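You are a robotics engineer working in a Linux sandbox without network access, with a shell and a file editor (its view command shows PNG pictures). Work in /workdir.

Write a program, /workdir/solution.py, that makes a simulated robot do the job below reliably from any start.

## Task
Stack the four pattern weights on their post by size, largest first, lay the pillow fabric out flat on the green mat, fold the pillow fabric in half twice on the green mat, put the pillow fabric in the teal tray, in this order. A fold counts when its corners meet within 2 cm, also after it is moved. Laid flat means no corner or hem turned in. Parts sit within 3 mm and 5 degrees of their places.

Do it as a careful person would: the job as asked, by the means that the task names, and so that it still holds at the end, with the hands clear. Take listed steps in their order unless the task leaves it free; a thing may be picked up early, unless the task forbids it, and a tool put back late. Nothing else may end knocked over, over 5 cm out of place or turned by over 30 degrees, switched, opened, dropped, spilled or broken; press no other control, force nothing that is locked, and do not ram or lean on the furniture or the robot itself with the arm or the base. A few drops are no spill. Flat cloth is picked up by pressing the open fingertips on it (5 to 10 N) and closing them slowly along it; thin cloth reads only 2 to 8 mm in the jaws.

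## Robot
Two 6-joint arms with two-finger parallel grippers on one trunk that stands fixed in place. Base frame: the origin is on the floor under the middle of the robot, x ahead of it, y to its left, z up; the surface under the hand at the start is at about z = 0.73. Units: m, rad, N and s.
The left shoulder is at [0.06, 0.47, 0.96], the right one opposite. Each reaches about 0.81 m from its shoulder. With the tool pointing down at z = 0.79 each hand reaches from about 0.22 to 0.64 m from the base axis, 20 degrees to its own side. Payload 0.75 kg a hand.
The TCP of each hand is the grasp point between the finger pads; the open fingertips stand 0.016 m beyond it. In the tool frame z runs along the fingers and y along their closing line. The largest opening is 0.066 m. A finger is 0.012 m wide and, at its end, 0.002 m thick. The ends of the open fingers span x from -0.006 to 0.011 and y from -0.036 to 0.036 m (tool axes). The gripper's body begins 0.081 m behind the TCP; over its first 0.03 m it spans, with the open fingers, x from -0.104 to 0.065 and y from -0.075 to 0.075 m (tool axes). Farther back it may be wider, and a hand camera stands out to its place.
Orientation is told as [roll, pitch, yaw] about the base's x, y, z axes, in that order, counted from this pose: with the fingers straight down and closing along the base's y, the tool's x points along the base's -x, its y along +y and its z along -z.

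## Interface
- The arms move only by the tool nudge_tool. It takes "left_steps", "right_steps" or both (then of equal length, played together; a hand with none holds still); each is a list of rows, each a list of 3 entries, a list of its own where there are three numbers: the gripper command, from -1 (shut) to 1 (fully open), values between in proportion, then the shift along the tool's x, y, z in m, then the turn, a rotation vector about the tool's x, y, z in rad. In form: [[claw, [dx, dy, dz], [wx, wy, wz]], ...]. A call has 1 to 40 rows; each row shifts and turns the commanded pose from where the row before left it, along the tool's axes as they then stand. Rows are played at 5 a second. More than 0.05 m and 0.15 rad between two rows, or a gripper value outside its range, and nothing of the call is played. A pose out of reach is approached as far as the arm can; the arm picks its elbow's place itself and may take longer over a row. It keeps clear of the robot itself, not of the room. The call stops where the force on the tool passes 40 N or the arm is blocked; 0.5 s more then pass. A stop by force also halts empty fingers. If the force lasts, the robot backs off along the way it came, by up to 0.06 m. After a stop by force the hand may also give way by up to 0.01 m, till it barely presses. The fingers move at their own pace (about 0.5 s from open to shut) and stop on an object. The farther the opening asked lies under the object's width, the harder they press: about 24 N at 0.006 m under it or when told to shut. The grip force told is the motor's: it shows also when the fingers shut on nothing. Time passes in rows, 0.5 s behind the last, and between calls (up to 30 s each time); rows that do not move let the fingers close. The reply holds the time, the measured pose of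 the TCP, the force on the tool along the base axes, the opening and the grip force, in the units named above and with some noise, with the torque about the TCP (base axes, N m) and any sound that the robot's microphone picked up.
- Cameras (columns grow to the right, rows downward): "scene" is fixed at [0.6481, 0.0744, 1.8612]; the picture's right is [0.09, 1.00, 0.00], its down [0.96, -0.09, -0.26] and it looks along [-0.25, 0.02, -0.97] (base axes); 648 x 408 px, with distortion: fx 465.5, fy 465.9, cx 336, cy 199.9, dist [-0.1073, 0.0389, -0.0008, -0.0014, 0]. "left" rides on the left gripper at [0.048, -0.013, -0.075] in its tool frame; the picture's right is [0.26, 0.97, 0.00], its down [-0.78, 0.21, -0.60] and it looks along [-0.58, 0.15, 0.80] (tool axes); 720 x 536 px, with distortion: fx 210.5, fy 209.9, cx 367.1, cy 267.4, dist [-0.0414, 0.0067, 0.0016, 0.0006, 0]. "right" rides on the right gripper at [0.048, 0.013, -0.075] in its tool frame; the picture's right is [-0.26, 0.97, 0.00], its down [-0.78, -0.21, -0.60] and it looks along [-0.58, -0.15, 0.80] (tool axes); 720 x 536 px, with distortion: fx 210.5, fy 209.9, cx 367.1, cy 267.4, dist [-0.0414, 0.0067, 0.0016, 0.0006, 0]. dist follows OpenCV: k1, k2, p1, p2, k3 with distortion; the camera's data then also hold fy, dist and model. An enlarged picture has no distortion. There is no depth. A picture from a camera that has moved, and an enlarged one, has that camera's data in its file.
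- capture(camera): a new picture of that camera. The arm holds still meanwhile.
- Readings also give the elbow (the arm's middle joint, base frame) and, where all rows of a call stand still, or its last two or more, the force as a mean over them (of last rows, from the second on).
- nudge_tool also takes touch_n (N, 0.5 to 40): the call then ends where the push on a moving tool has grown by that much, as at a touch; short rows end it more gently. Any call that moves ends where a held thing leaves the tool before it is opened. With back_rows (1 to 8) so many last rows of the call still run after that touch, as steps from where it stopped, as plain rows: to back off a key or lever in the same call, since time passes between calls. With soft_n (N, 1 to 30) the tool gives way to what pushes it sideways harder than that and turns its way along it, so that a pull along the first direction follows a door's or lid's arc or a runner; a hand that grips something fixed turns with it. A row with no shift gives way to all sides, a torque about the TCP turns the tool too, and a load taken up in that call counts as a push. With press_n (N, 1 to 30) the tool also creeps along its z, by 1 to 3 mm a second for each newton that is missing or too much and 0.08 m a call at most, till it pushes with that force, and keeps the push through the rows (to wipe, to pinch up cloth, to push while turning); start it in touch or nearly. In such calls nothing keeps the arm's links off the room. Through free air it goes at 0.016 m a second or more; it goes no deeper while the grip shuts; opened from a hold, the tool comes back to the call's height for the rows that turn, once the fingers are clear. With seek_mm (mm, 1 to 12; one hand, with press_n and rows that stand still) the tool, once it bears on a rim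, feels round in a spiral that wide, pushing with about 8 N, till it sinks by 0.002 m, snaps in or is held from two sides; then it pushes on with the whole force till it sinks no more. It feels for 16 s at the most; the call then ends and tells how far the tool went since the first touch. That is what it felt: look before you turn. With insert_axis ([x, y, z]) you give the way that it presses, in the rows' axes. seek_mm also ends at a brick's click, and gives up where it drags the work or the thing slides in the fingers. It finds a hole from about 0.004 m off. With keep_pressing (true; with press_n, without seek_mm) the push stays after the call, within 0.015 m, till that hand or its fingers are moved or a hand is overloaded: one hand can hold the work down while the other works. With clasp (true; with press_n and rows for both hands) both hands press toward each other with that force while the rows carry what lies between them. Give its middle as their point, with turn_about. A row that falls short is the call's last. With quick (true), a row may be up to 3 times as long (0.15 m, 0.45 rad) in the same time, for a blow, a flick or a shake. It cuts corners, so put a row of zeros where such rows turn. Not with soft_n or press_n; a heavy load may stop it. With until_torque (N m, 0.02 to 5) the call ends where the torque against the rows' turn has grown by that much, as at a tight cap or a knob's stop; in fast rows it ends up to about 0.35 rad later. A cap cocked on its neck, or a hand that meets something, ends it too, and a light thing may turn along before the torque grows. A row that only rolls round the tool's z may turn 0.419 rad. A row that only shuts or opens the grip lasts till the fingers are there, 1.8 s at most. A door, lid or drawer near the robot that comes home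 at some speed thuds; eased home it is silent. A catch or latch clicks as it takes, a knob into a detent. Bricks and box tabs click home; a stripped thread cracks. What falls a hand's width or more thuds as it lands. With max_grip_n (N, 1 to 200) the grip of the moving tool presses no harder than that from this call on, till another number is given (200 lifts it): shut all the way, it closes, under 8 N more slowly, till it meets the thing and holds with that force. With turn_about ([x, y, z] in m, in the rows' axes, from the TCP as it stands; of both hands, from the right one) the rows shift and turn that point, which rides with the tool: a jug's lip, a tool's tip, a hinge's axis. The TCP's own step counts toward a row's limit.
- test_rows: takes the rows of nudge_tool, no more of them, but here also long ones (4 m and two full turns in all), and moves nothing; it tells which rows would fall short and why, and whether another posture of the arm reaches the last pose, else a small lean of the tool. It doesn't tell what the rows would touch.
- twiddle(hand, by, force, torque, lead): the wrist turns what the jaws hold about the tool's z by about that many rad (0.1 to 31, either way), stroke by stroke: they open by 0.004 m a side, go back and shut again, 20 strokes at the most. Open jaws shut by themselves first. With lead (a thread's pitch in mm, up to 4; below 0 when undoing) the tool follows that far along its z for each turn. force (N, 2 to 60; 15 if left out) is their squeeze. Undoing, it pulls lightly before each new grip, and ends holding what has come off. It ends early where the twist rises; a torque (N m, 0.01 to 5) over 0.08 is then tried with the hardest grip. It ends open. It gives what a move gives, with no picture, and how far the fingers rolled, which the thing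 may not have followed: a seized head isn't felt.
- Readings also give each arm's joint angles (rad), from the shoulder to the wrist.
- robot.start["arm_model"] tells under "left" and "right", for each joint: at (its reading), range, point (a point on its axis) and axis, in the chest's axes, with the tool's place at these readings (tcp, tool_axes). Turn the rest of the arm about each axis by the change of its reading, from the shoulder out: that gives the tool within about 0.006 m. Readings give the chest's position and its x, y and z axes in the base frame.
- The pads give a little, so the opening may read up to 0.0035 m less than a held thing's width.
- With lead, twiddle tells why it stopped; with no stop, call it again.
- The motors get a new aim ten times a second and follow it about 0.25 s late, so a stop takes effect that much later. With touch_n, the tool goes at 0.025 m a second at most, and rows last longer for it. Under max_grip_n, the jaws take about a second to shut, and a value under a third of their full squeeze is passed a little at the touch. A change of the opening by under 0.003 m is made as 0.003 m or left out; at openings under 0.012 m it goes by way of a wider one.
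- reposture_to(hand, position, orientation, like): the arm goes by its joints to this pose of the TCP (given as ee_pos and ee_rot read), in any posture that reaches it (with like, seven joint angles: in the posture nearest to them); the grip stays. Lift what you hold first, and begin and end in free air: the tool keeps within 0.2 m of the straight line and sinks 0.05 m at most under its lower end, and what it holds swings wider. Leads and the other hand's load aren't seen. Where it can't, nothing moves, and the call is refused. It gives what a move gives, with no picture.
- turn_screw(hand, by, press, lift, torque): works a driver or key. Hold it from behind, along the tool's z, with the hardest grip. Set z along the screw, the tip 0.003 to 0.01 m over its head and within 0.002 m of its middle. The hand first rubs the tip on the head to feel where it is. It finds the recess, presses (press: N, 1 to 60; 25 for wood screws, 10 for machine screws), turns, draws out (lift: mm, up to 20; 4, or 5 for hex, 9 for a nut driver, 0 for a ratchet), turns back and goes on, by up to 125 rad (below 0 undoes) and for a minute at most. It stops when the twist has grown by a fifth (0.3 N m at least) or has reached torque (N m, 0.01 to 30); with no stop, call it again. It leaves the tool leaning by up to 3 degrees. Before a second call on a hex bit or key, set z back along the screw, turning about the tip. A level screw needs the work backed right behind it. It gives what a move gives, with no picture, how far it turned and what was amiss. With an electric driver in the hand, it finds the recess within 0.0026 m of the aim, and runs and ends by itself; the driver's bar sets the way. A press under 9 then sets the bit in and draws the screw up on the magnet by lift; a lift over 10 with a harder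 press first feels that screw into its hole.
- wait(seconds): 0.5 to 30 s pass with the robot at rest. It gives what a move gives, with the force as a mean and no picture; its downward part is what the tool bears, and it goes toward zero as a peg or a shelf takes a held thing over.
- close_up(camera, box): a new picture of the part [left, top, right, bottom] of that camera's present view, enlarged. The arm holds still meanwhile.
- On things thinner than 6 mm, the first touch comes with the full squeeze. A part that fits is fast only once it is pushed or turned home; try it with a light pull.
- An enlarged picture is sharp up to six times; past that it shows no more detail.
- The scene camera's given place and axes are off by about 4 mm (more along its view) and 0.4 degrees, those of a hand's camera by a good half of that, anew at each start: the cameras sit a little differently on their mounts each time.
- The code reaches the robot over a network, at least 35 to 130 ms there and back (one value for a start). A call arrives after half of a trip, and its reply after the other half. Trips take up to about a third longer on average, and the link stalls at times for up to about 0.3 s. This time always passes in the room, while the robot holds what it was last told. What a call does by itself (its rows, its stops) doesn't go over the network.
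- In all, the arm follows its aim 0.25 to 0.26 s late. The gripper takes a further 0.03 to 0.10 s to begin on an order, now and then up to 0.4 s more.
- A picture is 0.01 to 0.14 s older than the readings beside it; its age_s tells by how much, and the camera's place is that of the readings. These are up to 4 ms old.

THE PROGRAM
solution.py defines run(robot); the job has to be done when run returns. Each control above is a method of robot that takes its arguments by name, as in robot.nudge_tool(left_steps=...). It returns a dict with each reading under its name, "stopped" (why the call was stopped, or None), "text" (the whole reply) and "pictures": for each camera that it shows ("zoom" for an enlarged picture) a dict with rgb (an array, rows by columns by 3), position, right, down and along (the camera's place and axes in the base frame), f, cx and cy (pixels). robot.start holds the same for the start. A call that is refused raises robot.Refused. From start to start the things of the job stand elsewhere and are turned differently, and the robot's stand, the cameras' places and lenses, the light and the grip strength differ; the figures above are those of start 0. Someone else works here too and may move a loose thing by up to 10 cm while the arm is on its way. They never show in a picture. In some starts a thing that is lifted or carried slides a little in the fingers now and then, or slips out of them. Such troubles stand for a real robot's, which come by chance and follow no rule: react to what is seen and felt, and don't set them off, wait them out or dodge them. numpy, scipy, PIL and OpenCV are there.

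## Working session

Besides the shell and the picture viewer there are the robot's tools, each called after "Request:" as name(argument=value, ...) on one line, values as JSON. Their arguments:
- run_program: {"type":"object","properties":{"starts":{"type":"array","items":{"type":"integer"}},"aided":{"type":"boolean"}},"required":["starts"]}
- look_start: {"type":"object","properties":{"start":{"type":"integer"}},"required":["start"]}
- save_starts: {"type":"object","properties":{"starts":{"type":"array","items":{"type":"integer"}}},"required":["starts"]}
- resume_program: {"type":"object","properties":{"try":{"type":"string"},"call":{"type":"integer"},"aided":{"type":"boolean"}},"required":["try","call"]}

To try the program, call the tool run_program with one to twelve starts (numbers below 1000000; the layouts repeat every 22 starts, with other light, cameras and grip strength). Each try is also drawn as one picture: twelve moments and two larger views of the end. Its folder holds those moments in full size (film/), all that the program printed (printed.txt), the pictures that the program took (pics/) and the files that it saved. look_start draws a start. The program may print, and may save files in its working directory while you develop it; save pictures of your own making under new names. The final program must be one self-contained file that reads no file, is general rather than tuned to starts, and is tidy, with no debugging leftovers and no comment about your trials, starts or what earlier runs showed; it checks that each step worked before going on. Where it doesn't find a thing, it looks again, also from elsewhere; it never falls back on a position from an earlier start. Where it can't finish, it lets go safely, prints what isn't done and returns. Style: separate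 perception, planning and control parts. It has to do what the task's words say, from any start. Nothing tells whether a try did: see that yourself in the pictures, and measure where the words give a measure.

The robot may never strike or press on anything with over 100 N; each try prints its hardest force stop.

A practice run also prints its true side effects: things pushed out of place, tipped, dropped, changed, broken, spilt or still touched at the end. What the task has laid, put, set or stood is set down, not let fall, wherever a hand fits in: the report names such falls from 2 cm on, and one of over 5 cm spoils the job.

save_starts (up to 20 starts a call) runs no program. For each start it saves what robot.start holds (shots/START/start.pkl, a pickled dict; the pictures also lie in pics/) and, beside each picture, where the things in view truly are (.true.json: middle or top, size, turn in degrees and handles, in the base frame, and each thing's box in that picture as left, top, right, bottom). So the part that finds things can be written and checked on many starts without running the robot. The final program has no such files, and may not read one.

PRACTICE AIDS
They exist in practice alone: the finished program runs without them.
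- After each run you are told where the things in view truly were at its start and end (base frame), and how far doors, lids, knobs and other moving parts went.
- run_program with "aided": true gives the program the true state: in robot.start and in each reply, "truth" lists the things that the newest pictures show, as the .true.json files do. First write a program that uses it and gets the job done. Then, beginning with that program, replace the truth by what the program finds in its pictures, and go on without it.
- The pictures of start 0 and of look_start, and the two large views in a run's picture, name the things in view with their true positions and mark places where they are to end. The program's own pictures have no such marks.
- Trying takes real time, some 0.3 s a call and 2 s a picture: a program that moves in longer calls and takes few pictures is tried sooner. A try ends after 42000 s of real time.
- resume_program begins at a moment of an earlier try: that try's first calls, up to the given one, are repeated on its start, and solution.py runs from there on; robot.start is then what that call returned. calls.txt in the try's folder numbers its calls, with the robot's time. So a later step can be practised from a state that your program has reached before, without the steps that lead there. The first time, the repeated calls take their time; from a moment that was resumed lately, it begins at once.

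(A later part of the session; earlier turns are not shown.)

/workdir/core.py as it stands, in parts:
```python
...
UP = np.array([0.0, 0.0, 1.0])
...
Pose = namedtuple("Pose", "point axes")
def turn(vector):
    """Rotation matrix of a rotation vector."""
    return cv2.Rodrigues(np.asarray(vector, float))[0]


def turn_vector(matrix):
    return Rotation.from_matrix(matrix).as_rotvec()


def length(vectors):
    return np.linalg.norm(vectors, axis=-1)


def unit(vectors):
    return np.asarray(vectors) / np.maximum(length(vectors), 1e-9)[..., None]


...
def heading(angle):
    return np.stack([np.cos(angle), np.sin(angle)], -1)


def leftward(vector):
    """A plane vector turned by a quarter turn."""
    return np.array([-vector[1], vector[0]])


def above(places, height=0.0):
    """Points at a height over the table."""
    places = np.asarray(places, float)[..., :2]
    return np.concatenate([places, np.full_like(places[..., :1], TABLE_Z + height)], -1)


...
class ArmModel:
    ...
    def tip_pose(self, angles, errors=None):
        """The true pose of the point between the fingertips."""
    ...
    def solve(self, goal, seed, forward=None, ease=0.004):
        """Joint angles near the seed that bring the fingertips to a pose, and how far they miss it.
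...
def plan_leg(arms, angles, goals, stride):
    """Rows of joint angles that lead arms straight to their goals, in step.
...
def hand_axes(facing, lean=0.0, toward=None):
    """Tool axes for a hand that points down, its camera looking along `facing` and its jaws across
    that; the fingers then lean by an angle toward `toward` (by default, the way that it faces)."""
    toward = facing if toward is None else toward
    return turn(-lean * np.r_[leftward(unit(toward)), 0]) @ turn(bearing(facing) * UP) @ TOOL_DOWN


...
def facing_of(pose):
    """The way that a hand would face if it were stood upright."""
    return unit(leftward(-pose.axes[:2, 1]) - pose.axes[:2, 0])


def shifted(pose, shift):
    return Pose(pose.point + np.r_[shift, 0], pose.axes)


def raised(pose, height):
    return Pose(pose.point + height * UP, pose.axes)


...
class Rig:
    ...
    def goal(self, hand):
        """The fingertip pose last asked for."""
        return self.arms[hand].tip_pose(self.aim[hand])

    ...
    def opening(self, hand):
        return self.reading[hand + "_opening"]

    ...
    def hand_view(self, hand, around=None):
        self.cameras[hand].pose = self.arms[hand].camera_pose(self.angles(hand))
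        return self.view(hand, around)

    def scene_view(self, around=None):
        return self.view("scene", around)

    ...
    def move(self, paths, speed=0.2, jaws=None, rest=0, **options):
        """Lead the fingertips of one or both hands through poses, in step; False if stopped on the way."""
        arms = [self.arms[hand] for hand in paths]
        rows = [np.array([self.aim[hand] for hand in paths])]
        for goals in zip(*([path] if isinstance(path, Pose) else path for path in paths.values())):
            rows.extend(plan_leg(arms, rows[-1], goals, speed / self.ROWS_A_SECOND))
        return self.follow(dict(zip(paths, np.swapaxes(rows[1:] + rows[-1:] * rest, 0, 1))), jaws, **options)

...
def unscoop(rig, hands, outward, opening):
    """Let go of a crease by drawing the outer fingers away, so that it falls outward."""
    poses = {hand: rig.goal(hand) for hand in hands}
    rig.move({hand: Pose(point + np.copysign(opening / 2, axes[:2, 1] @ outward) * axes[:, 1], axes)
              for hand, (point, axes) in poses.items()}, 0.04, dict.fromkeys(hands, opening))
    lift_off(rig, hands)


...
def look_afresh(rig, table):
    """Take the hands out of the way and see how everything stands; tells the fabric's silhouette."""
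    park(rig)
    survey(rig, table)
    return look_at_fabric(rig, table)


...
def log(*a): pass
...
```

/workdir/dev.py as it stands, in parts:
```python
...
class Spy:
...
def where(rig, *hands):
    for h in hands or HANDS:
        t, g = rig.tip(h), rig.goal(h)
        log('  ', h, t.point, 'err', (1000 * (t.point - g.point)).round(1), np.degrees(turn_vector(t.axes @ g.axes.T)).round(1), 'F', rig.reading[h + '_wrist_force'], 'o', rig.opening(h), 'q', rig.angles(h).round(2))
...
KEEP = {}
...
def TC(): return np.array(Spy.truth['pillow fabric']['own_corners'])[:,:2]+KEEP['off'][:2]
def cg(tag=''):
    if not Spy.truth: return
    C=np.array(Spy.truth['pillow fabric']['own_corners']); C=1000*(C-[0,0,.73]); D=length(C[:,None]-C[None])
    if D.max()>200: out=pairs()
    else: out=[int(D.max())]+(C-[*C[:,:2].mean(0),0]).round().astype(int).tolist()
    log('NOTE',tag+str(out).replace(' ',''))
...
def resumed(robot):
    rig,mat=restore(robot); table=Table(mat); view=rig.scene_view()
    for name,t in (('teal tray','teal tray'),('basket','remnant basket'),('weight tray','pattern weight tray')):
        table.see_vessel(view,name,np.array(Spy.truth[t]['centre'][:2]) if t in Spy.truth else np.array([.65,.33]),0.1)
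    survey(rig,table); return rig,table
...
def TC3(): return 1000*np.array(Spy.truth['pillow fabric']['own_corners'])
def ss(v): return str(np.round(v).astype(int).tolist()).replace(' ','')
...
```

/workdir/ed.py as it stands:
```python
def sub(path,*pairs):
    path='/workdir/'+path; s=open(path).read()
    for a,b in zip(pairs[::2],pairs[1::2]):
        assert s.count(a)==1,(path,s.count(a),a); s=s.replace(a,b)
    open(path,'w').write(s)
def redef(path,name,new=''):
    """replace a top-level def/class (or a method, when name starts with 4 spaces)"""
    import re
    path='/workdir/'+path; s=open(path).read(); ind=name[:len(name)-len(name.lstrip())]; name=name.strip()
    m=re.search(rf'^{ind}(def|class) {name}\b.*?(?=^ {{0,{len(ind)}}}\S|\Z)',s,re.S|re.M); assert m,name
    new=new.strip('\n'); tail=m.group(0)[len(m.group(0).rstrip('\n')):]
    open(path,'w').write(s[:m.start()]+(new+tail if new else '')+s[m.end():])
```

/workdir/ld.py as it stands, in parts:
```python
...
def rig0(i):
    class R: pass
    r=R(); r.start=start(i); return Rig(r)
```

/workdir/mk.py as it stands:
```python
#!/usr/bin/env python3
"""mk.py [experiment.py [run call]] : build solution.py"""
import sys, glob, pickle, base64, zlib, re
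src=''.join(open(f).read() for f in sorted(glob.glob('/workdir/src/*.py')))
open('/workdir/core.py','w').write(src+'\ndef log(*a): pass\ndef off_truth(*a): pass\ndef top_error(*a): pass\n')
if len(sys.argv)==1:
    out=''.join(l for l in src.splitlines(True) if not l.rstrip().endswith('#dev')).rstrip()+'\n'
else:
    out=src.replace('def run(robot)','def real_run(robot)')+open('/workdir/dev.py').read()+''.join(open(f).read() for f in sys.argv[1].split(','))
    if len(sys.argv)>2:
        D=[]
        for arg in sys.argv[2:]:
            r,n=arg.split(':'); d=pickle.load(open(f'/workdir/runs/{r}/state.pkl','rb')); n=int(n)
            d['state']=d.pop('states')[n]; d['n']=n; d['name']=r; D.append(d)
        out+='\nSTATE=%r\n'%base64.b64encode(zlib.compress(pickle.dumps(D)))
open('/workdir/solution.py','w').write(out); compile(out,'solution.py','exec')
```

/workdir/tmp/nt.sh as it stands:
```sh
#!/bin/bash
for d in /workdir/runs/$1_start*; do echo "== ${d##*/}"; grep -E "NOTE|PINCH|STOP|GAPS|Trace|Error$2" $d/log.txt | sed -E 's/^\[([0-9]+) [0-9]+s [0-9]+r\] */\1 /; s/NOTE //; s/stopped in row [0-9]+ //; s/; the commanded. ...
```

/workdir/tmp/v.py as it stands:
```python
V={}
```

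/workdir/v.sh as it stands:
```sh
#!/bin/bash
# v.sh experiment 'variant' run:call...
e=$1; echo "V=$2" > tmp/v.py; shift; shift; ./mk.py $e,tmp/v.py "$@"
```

View /workdir/tmp/a.png

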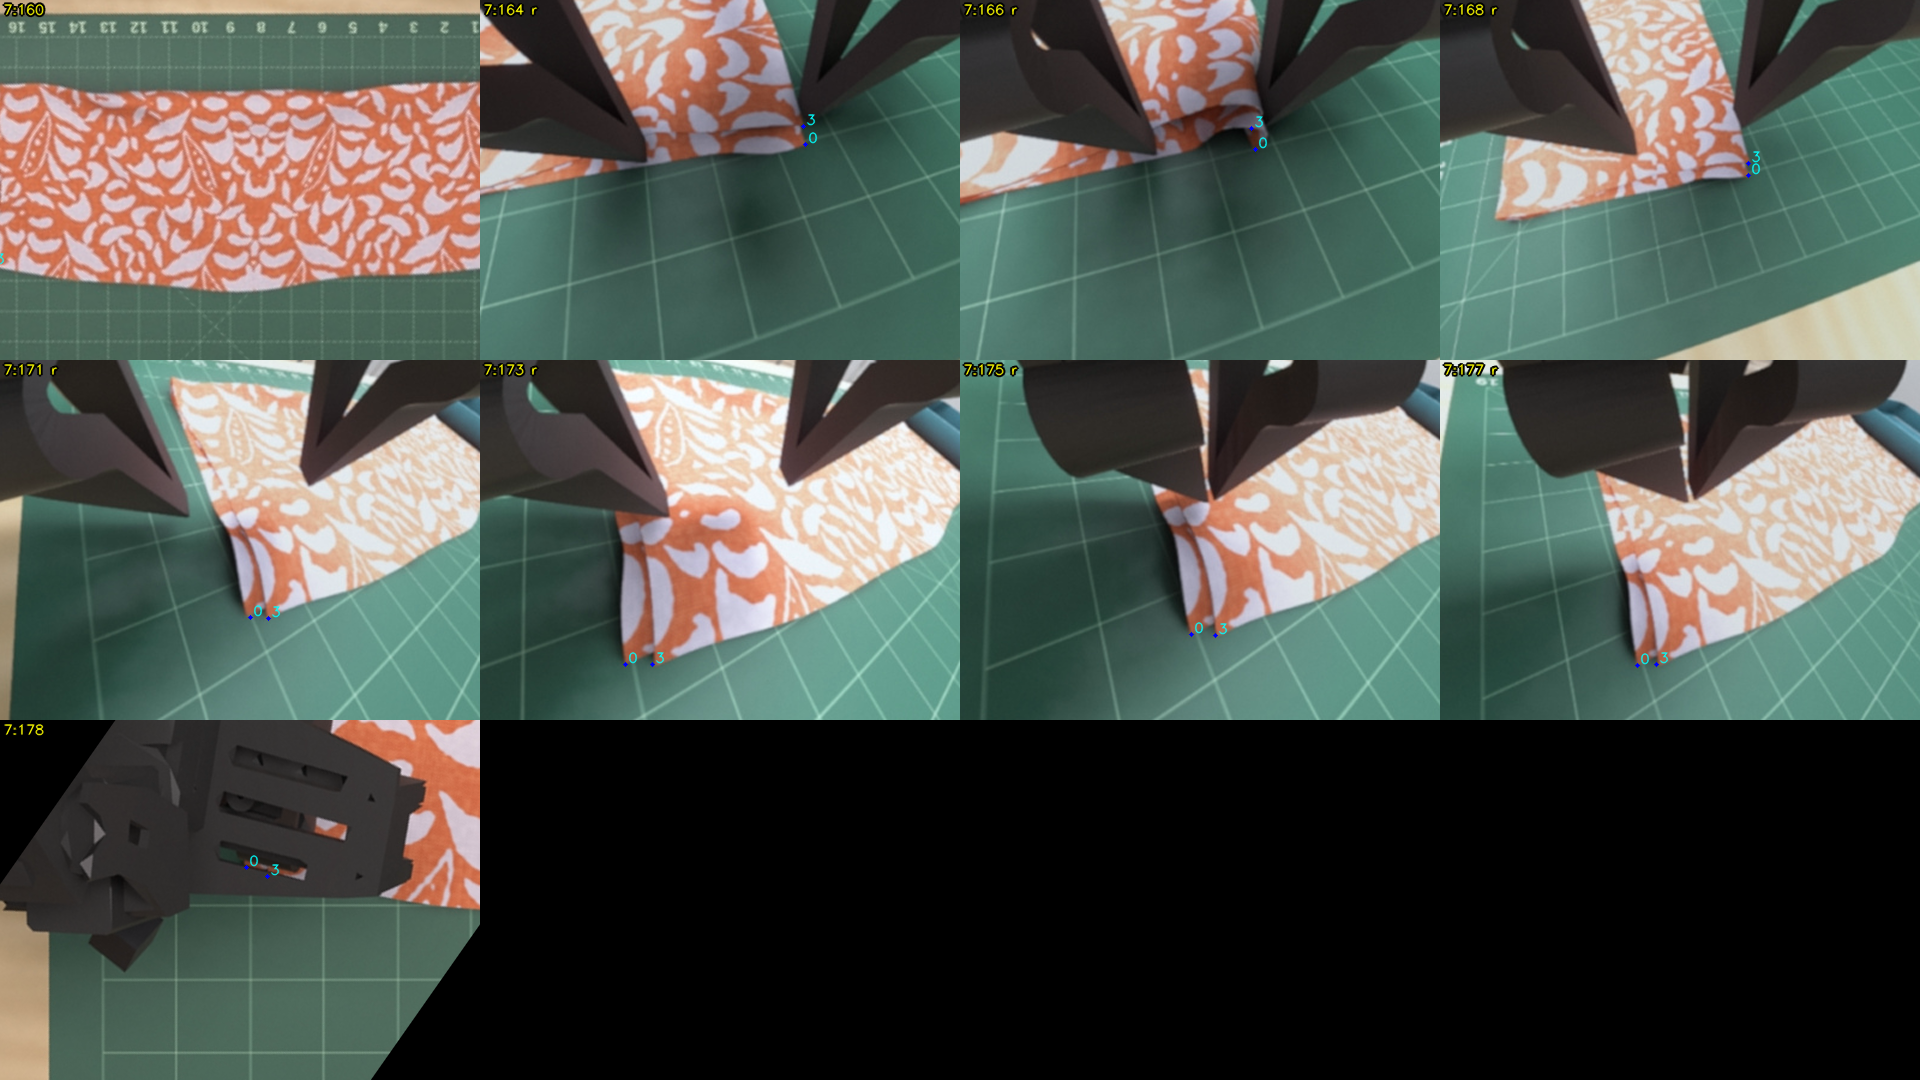

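```bash
cd /workdir; bash tmp/nt.sh 102 | cut -c1-900; cat > e60.py <<'EOF'
def shot(rig,tag,h='left',top=False):
    if h: rig.hand_view(h)
    if top: rig.scene_view(above(np.array([[.27,-.25],[.55,.25]])))
    C=TC3(); mv=KEEP['mv']; st=KEEP['st']; o=1000*np.r_[KEEP['off'][:2],-.73]
    log('NOTE',tag,'mv',ss(C[mv[0]]+o),ss(C[mv[1]]-C[mv[0]]),'st',ss(C[st[0]]+o),ss(C[st[1]]-C[st[0]]),'o%.1f'%(1000*rig.opening('left')))
def main(robot):
    rig,table=resumed(robot); log('NOTE',str(V).replace("'",'').replace(' ','')); h='left'
    k=np.argsort(-TC()[:,1]); KEEP.update(mv=sorted(k[:2]),st=sorted(k[2:])); pair=TC()[KEEP['mv']].mean(0); low=TC()[KEEP['st']].mean(0)
    u=unit(low-pair); a=leftward(u); A=rig.goal(h); shot(rig,'0',top=True); log('NOTE A',ss(1000*A.point),A.axes[:,2].round(2))
    upright=hand_axes(a*0+u*np.sign(u@facing_of(A))); s=np.sign(upright[:2,1]@a)
    def B(place,z,yaw,lean,o):
        axes=turn(yaw*UP)@turn(-lean*np.r_[leftward(a),0])@upright
        return Pose(above(place,z)+s*o/2*axes[:,1],axes)
    L=V.get('lean',0.98); deep=V.get('deep',0.024); p0=A.point[:2]; p1=p0+(deep-(p0-pair)@u)*u; p2=pair+deep*u-V.get('inset',0.05)*a; z=V.get('z',0.004)
    rig.move({'right':raised(shifted(rig.goal('right'),[-0.02,-0.1]),0.05)})
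    rig.move({h:B(p0,0.01,0,0.75,0.002)},speed=0.1); shot(rig,'lean')
    rig.move({h:B(p0+0.004*a,z,0,0.8,0.066)},speed=0.04,jaws={h:0.066}); shot(rig,'open')
    rig.move({h:[B(p0+t*(p1-p0)+(0.004+0.015*t)*a,z,-t*np.pi/2,0.8+t*(L-0.8),0.066) for t in np.linspace(0,1,7)[1:]]},speed=0.1); where(rig,h); shot(rig,'yaw')
    rig.move({h:B((p1+p2)/2,z,-np.pi/2,L,0.066)},speed=0.04); shot(rig,'half')
    rig.move({h:B(p2,z,-np.pi/2,L,0.066)},speed=0.04); where(rig,h); shot(rig,'traced',top=True)
    rig.move({h:B(p2,0.012,-np.pi/2,0.87,0.004)},speed=0.025,jaws={h:0.002},rest=2); shot(rig,'shut'); log('NOTE at',Spy.n)
    rig.move({h:[B(p2+d*u,zz,-np.pi/2,l,0.002) for d,zz,l in ((-0.02,0.06,0.8),(0.0,0.15,0.5),(0.04,0.23,0.2))]},speed=0.1,rest=2); shot(rig,'up',top=True); rig.hand_view('right')
    low=TC()[KEEP['st']].mean(0); end=low-V.get('inset',0.05)*a-(deep-0.004)*u
    rig.move({h:[B(end-d*u,zz,-np.pi/2,l,0.002) for d,zz,l in ((0.1,0.17,0.1),(0.02,0.08,0.1),(0,0.012,0.1))]},speed=0.08,rest=2); shot(rig,'down',top=True)
    unscoop(rig,[h],u,0.04); look_afresh(rig,table); shot(rig,'F2',None); cg('END')
EOF
./v.sh e60.py '{}' 102_start7:155
```

```text
== 102_start7
136 {poses:[(0.03,0.17,0.09,0),(0.08,0.12,0.18,0.3),(0.08,0.02,0.21,1.5),(0.08,-0.06,0.19,2.4),(0.08,-0.1,0.16,3.0),(0.0,-0.1,0.16,3.1)]}|138 GAPS [430, 312, 435, 308, 535, 529]|142 axis 0.91 1 0.0|143 axis 0.87 -1 -0.04|146 Pl0.0023|146 Pr0.0023|153 STOP None|154 F1 mv [532,170,1] [5,10,0] st [425,-255,1] [6,7,1]|155 at 155|157 0.03,0.17,0.09,0 mv [523,171,9] [7,10,1] st [425,-255,1] [6,7,1]|161 0.08,0.12,0.18,0.3 mv [425,140,45] [31,14,3] st [425,-255,1] [6,8,1]|164 0.08,0.02,0.21,1.5 mv [454,64,74] [13,1,18] st [425,-255,1] [6,8,1]|167 0.08,-0.06,0.19,2.4 mv [472,-85,59] [-6,-36,12] st [425,-255,1] [6,8,1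]|170 0.08,-0.1,0.16,3.0 mv [385,-147,17] [7,-27,10] st [425,-255,1] [6,7,1]|173 0.0,-0.1,0.16,3.1 mv [300,-127,21] [-35,2,8] st [425,-255,1] [6,8,1]|
```

Request:
resume_program(try="102_start7", call=155, aided=true)

```text
start 7: the program ran to its end; ended at 262 s after 40 calls; force stops 1, the hardest at 40 N; side effects: none; picture: runs/105_start7/film.png
truly, at the start (base frame, m): weight post middle [0.573, -0.366, 0.772], turned 131.0 degrees; large pattern weight middle [0.403, -0.447, 0.744], turned -94.0 degrees; medium pattern weight middle [0.324, -0.37, 0.744], turned 111.0 degrees; small pattern weight middle [0.325, -0.443, 0.744], turned 1.0 degrees; tiny pattern weight middle [0.408, -0.371, 0.744], turned -94.0 degrees; pillow fabric middle [0.65, 0.318, 0.753], its own corners [[0.746, 0.395, 0.745], [0.574, 0.422, 0.739], [0.54, 0.251, 0.739], [0.741, 0.222, 0.747]], 27% lying open; green mat top [0.475, -0.025, 0.73], turned 90.0 degrees; fabric tray top [0.394, 0.366, 0.734], turned -94.0 degrees; pattern weight tray middle [0.358, -0.414, 0.736], turned -94.0 degrees; teal tray middle [0.394, 0.366, 0.75], turned -94.0 degrees; remnant basket middle [0.65, 0.315, 0.76], turned -100.0 degrees
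truly, at the end (base frame, m): weight post middle [0.573, -0.366, 0.772], turned 131.0 degrees; large pattern weight middle [0.403, -0.447, 0.744], turned -94.0 degrees; medium pattern weight middle [0.324, -0.37, 0.744], turned 111.0 degrees; small pattern weight middle [0.325, -0.443, 0.744], turned 1.0 degrees; tiny pattern weight middle [0.408, -0.371, 0.744], turned -94.0 degrees; pillow fabric middle [0.424, -0.028, 0.732], its own corners [[0.433, -0.264, 0.731], [0.542, 0.159, 0.731], [0.548, 0.168, 0.731], [0.439, -0.257, 0.732]], 53% lying open; green mat top [0.475, -0.025, 0.73], turned 90.0 degrees; fabric tray top [0.394, 0.366, 0.734], turned -94.0 degrees; pattern weight tray middle [0.358, -0.414, 0.736], turned -94.0 degrees; teal tray middle [0.394, 0.366, 0.75], turned -94.0 degrees
```

```bash
cd /workdir; bash tmp/nt.sh 105; R=0.16 python3 tmp/hv.py 105 5 7:157-200
```

```text
== 105_start7
157 {}|159 0 mv [532,170,1] [5,10,0] st [425,-255,1] [6,7,1] o2.3|159 A [395,190,733] [-0.01  0.   -1.  ]|163 lean mv [531,170,1] [5,10,0] st [425,-255,1] [6,7,1] o2.3|165 open mv [532,170,1] [5,10,0] st [425,-255,1] [6,7,1] o65.9|167 STOP None|168 yaw mv [532,169,1] [6,10,0] st [425,-255,1] [6,7,1] o65.9|170 STOP None|171 half mv [532,169,1] [6,10,0] st [425,-255,1] [6,7,1] o65.9|173 STOP None|175 traced mv [533,169,1] [6,10,0] st [425,-255,1] [6,7,1] o65.9|177 STOP None|178 shut mv [534,168,1] [6,10,0] st [425,-255,1] [6,7,1] o61.0|178 at 178|180 STOP None|182 up mv [535,167,1] [5,10,0] st [425,-255,1] [6,7,1] o1.1|187 down mv [534,168,1] [6,9,0] st [425,-255,1] [6,7,1] o1.1|188 STOP (left hand): the force on the tool passed its limit at 40 N (the readings are from after the stop)|195 F2 mv [534,168,1] [6,9,0] st [425,-255,1] [6,7,1] o40.1|195 END[-109,-423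,0][-109,-425,1]|
```

View /workdir/tmp/a.png

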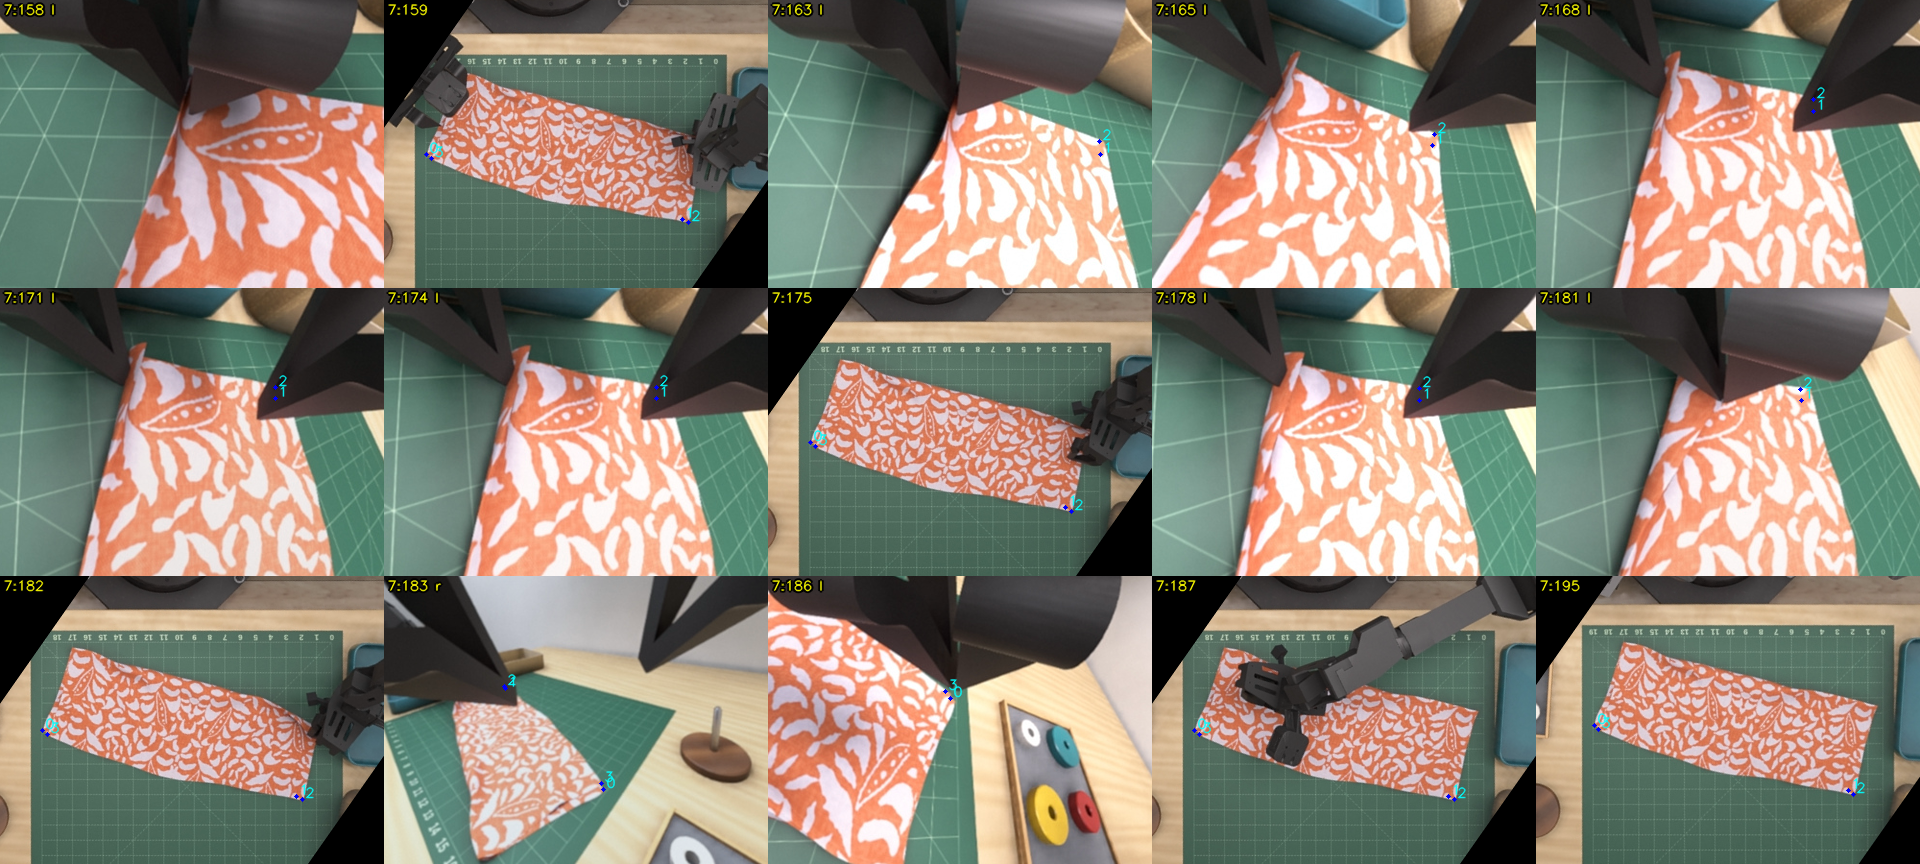

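```bash
cd /workdir; sed -n 1,22p runs/105_start7/log.txt | cut -c1-420; cat ld.py
```

```text
[0 0s 126r] resumed 102_start7 155 [-0.3     0.      0.0002  0.0001 -0.0001  0.0001  0.0002]
[156 0s 128r] teal tray [0.386  0.3744] 0.62 ('off', [0.0, -0.6], 0.75)
[156 0s 129r] basket [0.6422 0.3222] 0.66 ('off', [0.2, -1.8], 0.76)
[156 0s 129r] weight tray [ 0.3507 -0.4056] 0.66 ('off', [0.7, -0.6], 0.736)
[157 0s 138r] post [ 0.5639 -0.3548] 0.8 ('off', [-1.1, 2.2], 0.772)
[157 0s 138r] teal tray [0.386  0.3748] 0.62 ('off', [0.0, -0.2], 0.75)
[157 0s 138r] basket [0.6423 0.3221] 0.66 ('off', [0.3, -1.9], 0.76)
[157 0s 139r] weight tray [ 0.3507 -0.4055] 0.65 ('off', [0.7, -0.5], 0.736)
[157 0s 139r] NOTE {}
[159 0s 151r] NOTE 0 mv [532,170,1] [5,10,0] st [425,-255,1] [6,7,1] o2.3
[159 0s 151r] NOTE A [395,190,733] [-0.01  0.   -1.  ]
[163 228s 176r] NOTE lean mv [531,170,1] [5,10,0] st [425,-255,1] [6,7,1] o2.3
[165 230s 182r] NOTE open mv [532,170,1] [5,10,0] st [425,-255,1] [6,7,1] o65.9
[167 232s 191r]    >> nudge_tool ['left hand out of reach, approached as far as the arm can: row 4 (row 4: joint 6 at its end (1 is at the shoulder); short by 0.009 m and 0.07 rad)']
[167 232s 191r] STOP None
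[167 232s 191r]    left [0.424  0.1755 0.761 ] err [0. 0. 0.] [0. 0. 0.] F [2.3, -2.5, -2.9] o 0.0659 q [ 0.71  0.48  2.08 -1.26  0.04  3.  ]
[168 232s 192r] NOTE yaw mv [532,169,1] [6,10,0] st [425,-255,1] [6,7,1] o65.9
[170 234s 198r]    >> nudge_tool ['left hand out of reach, approached as far as the arm can: row 1 (row 1: joint 6 at its end (1 is at the shoulder); short by 0.013 m and 0.105 rad)']
[170 234s 198r] STOP None
[171 234s 199r] NOTE half mv [532,169,1] [6,10,0] st [425,-255,1] [6,7,1] o65.9
[173 236s 207r]    >> nudge_tool ['left hand out of reach, approached as far as the arm can: row 1 (row 1: joint 6 at its end (1 is at the shoulder); short by 0.014 m and 0.105 rad)']
[173 236s 207r] STOP None
import os; os.environ['OMP_NUM_THREADS']='1'
import pickle, glob, json, sys, time
from core import *
from PIL import Image
np.set_printoptions(precision=4,suppress=True,linewidth=220)
def views(run):
    out=[]
    for d in pickle.load(open(f'/workdir/runs/{run}/views.pkl','rb')):
        v=View.__new__(View); v.__dict__.update(d); v.rgb=cv2.imdecode(d['png'],1); v.pose=Pose(*d['pose']); v.tips={h:Pose(*p) for h,p in d['tips'].items()}; v.run=run; out.append(v)
    return out
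def state(run): return pickle.load(open(f'/workdir/runs/{run}/state.pkl','rb'))
def runs(pat): return sorted([os.path.basename(r) for r in glob.glob('/workdir/runs/'+pat) if os.path.exists(r+'/views.pkl')],key=lambda r:(r.split('_')[0],int(r.split('start')[1].split('_')[0])))
def start(i): return pickle.load(open(f'/workdir/shots/{i}/start.pkl','rb'))
def sheet(ims,cols,w=None,out='/workdir/tmp/a.png',labels=None):
    ims=[np.uint8(i*255) if i.dtype==bool else i for i in ims]
    ims=[np.ascontiguousarray(np.dstack([i]*3) if i.ndim==2 else i) for i in ims]
    if w: ims=[cv2.resize(i,(w,int(i.shape[0]*w/i.shape[1])),interpolation=cv2.INTER_AREA if w<i.shape[1] else cv2.INTER_CUBIC) for i in ims]
    H=max(i.shape[0] for i in ims); W=max(i.shape[1] for i in ims); M=np.zeros((H*((len(ims)+cols-1)//cols),W*cols,3),np.uint8)
    for k,i in enumerate(ims):
        i=i.copy()
        if labels:
            for c,t in (((0,0,0),3),((255,255,0),1)): cv2.putText(i,str(labels[k]),(3,14),0,0.45,c,t,cv2.LINE_AA)
        M[H*(k//cols):H*(k//cols)+i.shape[0],W*(k%cols):W*(k%cols)+i.shape[1]]=i
    Image.fromarray(M).save(out)
def truth(i):
    T=json.load(open(glob.glob(f'/workdir/shots/{i}/pics/*scene*true.json')[0])); T=[v for v in T.values() if isinstance(v,list)][0]
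    return {t['name']:t for t in T}
def rig0(i):
    class R: pass
    r=R(); r.start=start(i); return Rig(r)
```

```bash
cd /workdir; cat > tmp/j1.py <<'EOF'
import sys; sys.path.insert(0,'/workdir')
from ld import *
rig=rig0(7); arm=rig.arms['left']; print(arm.limits)
for p0,yaw0 in (((0.39,0.19),-0.25),((0.31,0.19),0.0),((0.33,0.14),0.0)):
  for sg in (1,):
    a=heading(yaw0); u=-leftward(a); up=hand_axes(-sg*u); s=np.sign(up[:2,1]@a); p0=np.array(p0)
    def B(place,z,yaw,lean,o):
        axes=turn(yaw*UP)@turn(-lean*np.r_[leftward(a),0])@up
        return Pose(above(place,z)+s*o/2*axes[:,1],axes)
    q=arm.solve(B(p0,0.01,0,0,0),np.array([0.7,0.5,1.7,0,0.9,-1.5*sg]))[0]; print(p0,q.round(2))
    for pose in [B(p0,0.01,0,0.7,0.0),B(p0,0.004,0,0.7,0.066)]+[B(p0,0.004,-t*np.pi/2,0.7+0.28*max(0,2*t-1),0.066) for t in np.linspace(0,1,7)[1:]]+[B(p0+0.09*a,0.004,-np.pi/2,0.98,0.066),B(p0+0.09*a+0.04*u,0.23,-np.pi/2,0.2,0),B(p0+0.09*a+0.22*u,0.01,-np.pi/2,0.1,0)]:
        r=plan_leg([arm],np.array([q]),[pose],0.02); q=r[-1,0]; t=arm.tip_pose(q); print('  ',q.round(2),(1000*length(t.point-pose.point)).round(1),length(turn_vector(t.axes@pose.axes.T)).round(2),'wrist',(t.point-arm.hand_length*t.axes[:,2]).round(2))
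EOF
python3 tmp/j1.py
```

```text
[[-3.0293 -1.7901  0.45   -3.0293 -1.8076 -3.0293]
 [ 3.0293  1.1967  3.0817  3.0293  2.1741  3.0293]]
[0.39 0.19] [ 0.78  0.51  2.15 -1.14  0.17 -3.03]
   [ 0.89  0.54  2.23 -2.03  0.45 -2.11] 0.3 0.01 wrist [0.26 0.22 0.91]
   [ 0.85  0.52  2.16 -1.9   0.4  -2.31] 0.3 0.01 wrist [0.28 0.22 0.92]
   [ 0.77  0.51  2.2  -2.47  0.29 -2.02] 0.4 0.02 wrist [0.29 0.24 0.92]
   [ 0.72  0.5   2.21 -3.03  0.26 -1.72] 1.0 0.07 wrist [0.3  0.26 0.92]
   [ 0.73  0.49  2.19 -3.03  0.18 -1.92] 2.9 0.22 wrist [0.3  0.25 0.93]
   [ 0.75  0.48  2.21 -3.03  0.2  -2.1 ] 5.6 0.41 wrist [0.29 0.25 0.93]
   [ 0.76  0.45  2.2  -3.03  0.12 -2.29] 7.9 0.61 wrist [0.29 0.24 0.94]
   [ 0.53  0.61  1.76 -2.48 -0.84 -3.03] 10.8 0.62 wrist [0.43 0.25 0.96]
   [ 0.41  0.93  1.2  -2.42 -1.2  -3.03] 11.3 0.52 wrist [0.54 0.26 0.94]
   [ 0.62  0.59  0.99 -2.95 -1.49 -2.78] 0.0 0.0 wrist [0.48 0.17 1.17]
   [ 0.92  1.2   0.45 -3.03 -1.38 -2.49] 39.3 0.06 wrist [ 0.42 -0.01  0.99]
[0.31 0.19] [ 0.97  0.44  2.21 -0.69  0.35 -3.03]
   [ 1.19  0.53  2.28 -1.53  0.64 -2.11] 0.1 0.01 wrist [0.17 0.19 0.91]
   [ 1.11  0.49  2.25 -1.5   0.62 -2.23] 0.1 0.01 wrist [0.2  0.19 0.92]
   [ 1.05  0.46  2.34 -1.9   0.51 -2.11] 0.2 0.01 wrist [0.2  0.22 0.92]
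   [ 0.97  0.43  2.4  -2.4   0.44 -1.91] 0.3 0.02 wrist [0.21 0.24 0.92]
   [ 0.87  0.43  2.43 -2.97  0.42 -1.67] 0.3 0.02 wrist [0.23 0.27 0.92]
   [ 0.88  0.44  2.47 -3.03  0.54 -1.78] 3.1 0.18 wrist [0.22 0.28 0.91]
   [ 0.91  0.45  2.5  -3.03  0.62 -1.93] 6.9 0.37 wrist [0.2  0.28 0.91]
   [ 0.93  0.43  2.52 -3.03  0.62 -2.08] 10.9 0.59 wrist [0.2  0.28 0.91]
   [ 0.75  0.47  2.22 -3.03  0.23 -2.26] 9.7 0.69 wrist [0.29 0.25 0.93]
   [ 0.68  0.3   1.46 -2.97 -1.26 -2.51] 0.0 0.01 wrist [0.4  0.19 1.17]
   [ 0.93  1.14  0.68 -3.03 -1.23 -2.25] 0.1 0.05 wrist [ 0.41 -0.    0.95]
[0.33 0.14] [ 1.02  0.53  2.02 -0.63  0.44 -3.03]
   [ 1.19  0.6   2.08 -1.35  0.66 -2.33] 0.1 0.01 wrist [0.19 0.14 0.91]
   [ 1.12  0.57  2.04 -1.32  0.64 -2.44] 0.1 0.01 wrist [0.22 0.14 0.92]
   [ 1.07  0.53  2.14 -1.65  0.49 -2.37] 0.2 0.01 wrist [0.22 0.17 0.92]
   [ 1.01  0.51  2.2  -2.1   0.36 -2.19] 0.3 0.02 wrist [0.23 0.19 0.92]
   [ 0.93  0.49  2.23 -2.75  0.29 -1.84] 0.4 0.02 wrist [0.25 0.22 0.92]
   [ 0.91  0.5   2.29 -3.03  0.42 -1.77] 2.2 0.14 wrist [0.24 0.23 0.91]
   [ 0.94  0.5   2.32 -3.03  0.49 -1.92] 5.6 0.34 wrist [0.23 0.23 0.91]
   [ 0.95  0.49  2.34 -3.03  0.5  -2.07] 9.3 0.56 wrist [0.22 0.24 0.91]
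   [ 0.79  0.55  2.05 -3.03  0.17 -2.22] 8.6 0.65 wrist [0.31 0.21 0.93]
   [ 0.73  0.48  1.19 -2.98 -1.34 -2.44] 0.0 0.01 wrist [0.42 0.14 1.17]
   [ 0.95  1.2   0.45 -3.03 -1.29 -2.21] 44.2 0.14 wrist [ 0.41 -0.02  0.99]
```

```bash
cd /workdir; python3 - <<'EOF'
from ed import *
sub('e60.py',"""    rig.move({h:B(p0,0.01,0,0.75,0.002)},speed=0.1); shot(rig,'lean')
    rig.move({h:B(p0+0.004*a,z,0,0.8,0.066)},speed=0.04,jaws={h:0.066}); shot(rig,'open')
    rig.move({h:[B(p0+t*(p1-p0)+(0.004+0.015*t)*a,z,-t*np.pi/2,0.8+t*(L-0.8),0.066) for t in np.linspace(0,1,7)[1:]]},speed=0.1); where(rig,h); shot(rig,'yaw')
""","""    p1=p1+V.get('da',0.015)*a
    rig.move({h:[B(p0,0.025,0,0,0.002),B(p1,0.025,-np.pi/2,0,0.002)]},speed=0.1); shot(rig,'yaw')
    rig.move({h:B(p1,0.01,-np.pi/2,0.8,0.002)},speed=0.1); where(rig,h); shot(rig,'lean')
    rig.move({h:B(p1+0.004*u,z,-np.pi/2,L,0.066)},speed=0.03,jaws={h:0.066}); shot(rig,'open')
""")
EOF
./v.sh e60.py '{}' 102_start7:155
```

```text
(no output)
```

Request:
resume_program(try="102_start7", call=155, aided=true)

```text
start 7: the program ran to its end; ended at 261 s after 35 calls; force stops 1, the hardest at 40 N; side effects: fabric tray was pushed out of place; picture: runs/106_start7/film.png
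truly, at the start (base frame, m): weight post middle [0.573, -0.366, 0.772], turned 131.0 degrees; large pattern weight middle [0.403, -0.447, 0.744], turned -94.0 degrees; medium pattern weight middle [0.324, -0.37, 0.744], turned 111.0 degrees; small pattern weight middle [0.325, -0.443, 0.744], turned 1.0 degrees; tiny pattern weight middle [0.408, -0.371, 0.744], turned -94.0 degrees; pillow fabric middle [0.65, 0.318, 0.753], its own corners [[0.746, 0.395, 0.745], [0.574, 0.422, 0.739], [0.54, 0.251, 0.739], [0.741, 0.222, 0.747]], 27% lying open; green mat top [0.475, -0.025, 0.73], turned 90.0 degrees; fabric tray top [0.394, 0.366, 0.734], turned -94.0 degrees; pattern weight tray middle [0.358, -0.414, 0.736], turned -94.0 degrees; teal tray middle [0.394, 0.366, 0.75], turned -94.0 degrees; remnant basket middle [0.65, 0.315, 0.76], turned -100.0 degrees
truly, at the end (base frame, m): weight post middle [0.573, -0.366, 0.772], turned 131.0 degrees; large pattern weight middle [0.403, -0.447, 0.744], turned -94.0 degrees; medium pattern weight middle [0.324, -0.37, 0.744], turned 111.0 degrees; small pattern weight middle [0.325, -0.443, 0.744], turned 1.0 degrees; tiny pattern weight middle [0.408, -0.371, 0.744], turned -94.0 degrees; pillow fabric middle [0.421, -0.018, 0.733], its own corners [[0.432, -0.253, 0.731], [0.536, 0.171, 0.731], [0.543, 0.18, 0.731], [0.438, -0.245, 0.733]], 53% lying open; green mat top [0.475, -0.025, 0.73], turned 90.0 degrees; fabric tray top [0.45, 0.363, 0.734], turned -91.0 degrees; pattern weight tray middle [0.358, -0.414, 0.736], turned -94.0 degrees; teal tray middle [0.45, 0.363, 0.75], turned -91.0 degrees
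```

```bash
cd /workdir; bash tmp/nt.sh 106; R=0.16 python3 tmp/hv.py 106 5 7:160-200
```

```text
== 106_start7
157 {}|159 0 mv [532,170,1] [5,10,0] st [425,-255,1] [6,7,1] o2.3|159 A [395,190,733] [-0.01  0.   -1.  ]|163 yaw mv [524,177,1] [7,9,1] st [428,-251,1] [6,7,1] o2.3|165 lean mv [524,182,1] [6,9,0] st [424,-244,1] [6,8,2] o2.3|167 open mv [525,181,1] [6,9,0] st [424,-244,1] [6,8,2] o63.8|170 half mv [525,181,1] [7,9,0] st [424,-244,1] [6,8,2] o63.3|173 traced mv [528,180,1] [7,9,0] st [424,-244,1] [6,8,2] o63.6|175 shut mv [528,180,1] [7,9,0] st [424,-244,1] [6,8,2] o2.9|175 at 175|178 up mv [528,180,1] [7,9,0] st [424,-244,1] [6,8,2] o2.9|180 STOP (left hand): the force on the tool passed its limit at 40 N (the readings are from after the stop)|182 down mv [528,180,1] [7,9,0] st [424,-244,1] [6,8,2] o2.9|190 F2 mv [528,180,1] [7,9,0] st [424,-244,1] [6,8,2] o39.7|190 END[-104,-424,0][-105,-425,2]|
```

View /workdir/tmp/a.png

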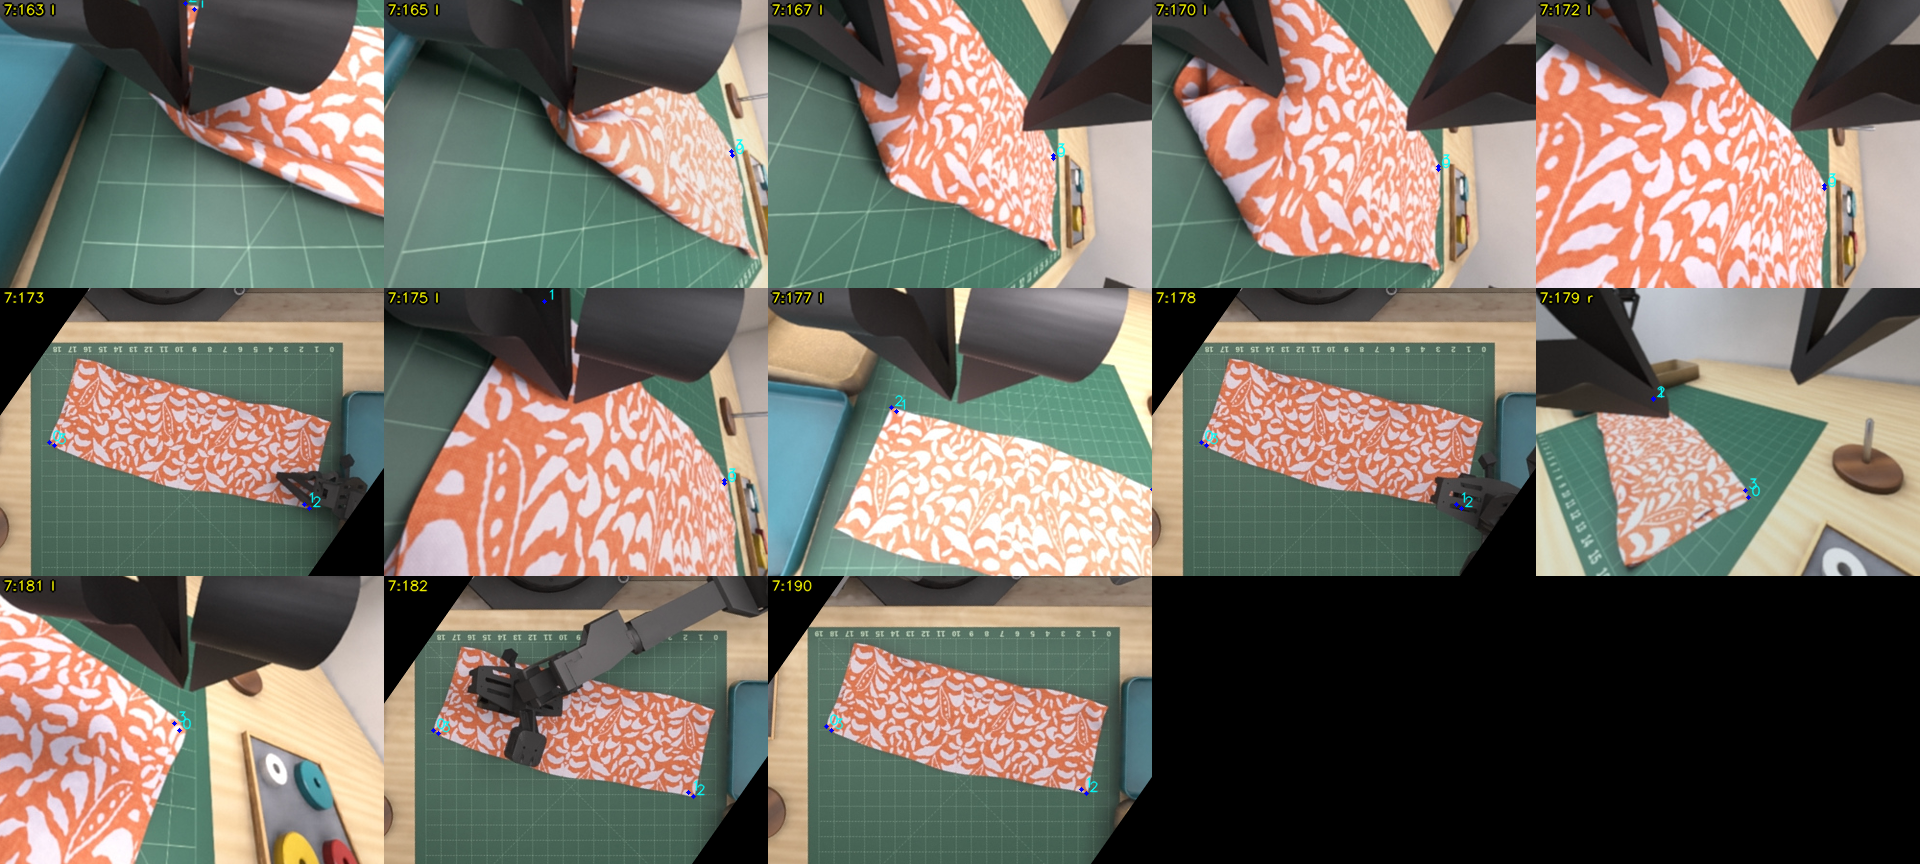

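```bash
cd /workdir; grep -l -i -E "scoop|cuff" e*.py | tr '\n' ' '; echo; wc -c e[2-5]*.py | awk '{printf "%s:%s ",$2,$1}'; echo; for r in $(seq 50 92); do d=$(ls -d runs/0${r}_* 2>/dev/null| head -1); [ -n "$d" ] && echo "$r ${d##*_} $(grep -m1 -E 'NOTE \{' $d/log.txt | sed -E 's/^\[[^]]*\] NOTE //' | cut -c1-110)"; done
```

```text
e15.py e16.py e17.py e19.py e24.py e26.py e32.py e35.py e36.py e43.py e44.py e48.py e50.py e53.py e54.py e55.py e56.py e57.py e58.py e60.py 
e2.py:831 e20.py:4101 e21.py:4051 e22.py:900 e23.py:1023 e24.py:2531 e25.py:519 e26.py:1726 e27.py:1194 e28.py:2987 e29.py:1510 e3.py:1463 e30.py:1117 e31.py:1076 e32.py:1945 e33.py:802 e34.py:1016 e35.py:2100 e36.py:4247 e37.py:1244 e38.py:628 e39.py:264 e4.py:1631 e40.py:2772 e41.py:1429 e42.py:901 e43.py:1036 e44.py:1396 e45.py:1988 e46.py:350 e47.py:475 e48.py:745 e49.py:865 e5.py:3337 e50.py:1022 e51.py:1034 e52.py:1680 e53.py:1645 e54.py:1127 e55.py:2059 e56.py:1767 e57.py:1785 e58.py:2705 e59.py:1829 total:70853 
50 start8 
51 start8 
52 start8 {'hand': 'right', 'd': 0.021, 'w': (0.035, 0.018, 0.003)}
53 start8 {'way': -1, 'bite': {'l': 0.04, 'r': 0}}
54 start8 
55 start8 {'bias': (0.006, 0.003)}
56 start8 {'S': [(0.06, 0.02, 9.0), (0.05, 0.025, 7.0)]}
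57 start8 {'bias': (0.003, 0.003), 'way': -1}
58 start8 {'bias': (0.003, 0.003), 'w': (0.066, 0.066), 'insets': (0.031, 0.042), 'push': 21.0, 'd': 0.195}
59 start8 {'bias': (0.003, 0.003), 'insets': (0.009, 0.038), 'push': 14.0}
60 start8 {}
61 start8 {'F2': {'insets': (0.02, 0.02), 'leans': (0.35, 0.35), 'w': (0.048, 0.048), 'push': 16.0, 'd': 0.143, 'Ts': [{
62 start8 {'F2': {'insets': (0.025, 0.02), 'leans': (0.35, 0.35), 'w': (0.066, 0.066), 'push': 21.0, 'd': 0.135, 'Ts': [
63 start8 {'F2': {'insets': (0.045, 0.02), 'leans': (0.4, 0.4), 'w': (0.048, 0.066), 'push': (11.0, 21.0), 'd': 0.135, '
64 start8 {'F2': {'insets': (0.07, 0.02), 'leans': (0.6, 0.45), 'w': (0.066, 0.066), 'push': (21.0, 21.0), 'd': 0.135, '
65 start8 {'inset': 0.003}
66 start8 
67 start8 {'flap': 0.018}
68 start8 {'flap': -0.005, 'end': 0.185, 'out': 0.025, 'open': 0.05}
69 start0 
70 start7 {}
71 start7 {'depth': (0.027, 0.043), 'push': 16.0}
72 start7 
73 start7 
74 start7 {} [-5,13,-5][-21,22,3] 303
75 start9 {'L': [{'aside': 0.01}, {'aside': 0.025}]}
76 start8 {'L': [{'aside': 0.01}, {'aside': 0.025}]}
77 start9 {l:(11,0.0,66,21)}
78 start7 {l:(11,0.0,66,21)}
79 start9 {l:(11,0.0,44,12)}
80 start9 {S:[{in:18,back:12,push:12},{in:25,back:12,push:18}],T:{in:12}}
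81 start7 {slant:0.35,inset:0.014,lean:0.35,tray:1}
82 start7 {slant:0.35,inset:0.014,lean:0.35,tray:1}
83 start7 {far:0.35,near:0.35}
84 start7 {far:0.0,near:-0.6}
85 start9 
86 start9 
87 start7 
88 start9 
89 start8 
90 start12 
91 start7 
92 start0 
```

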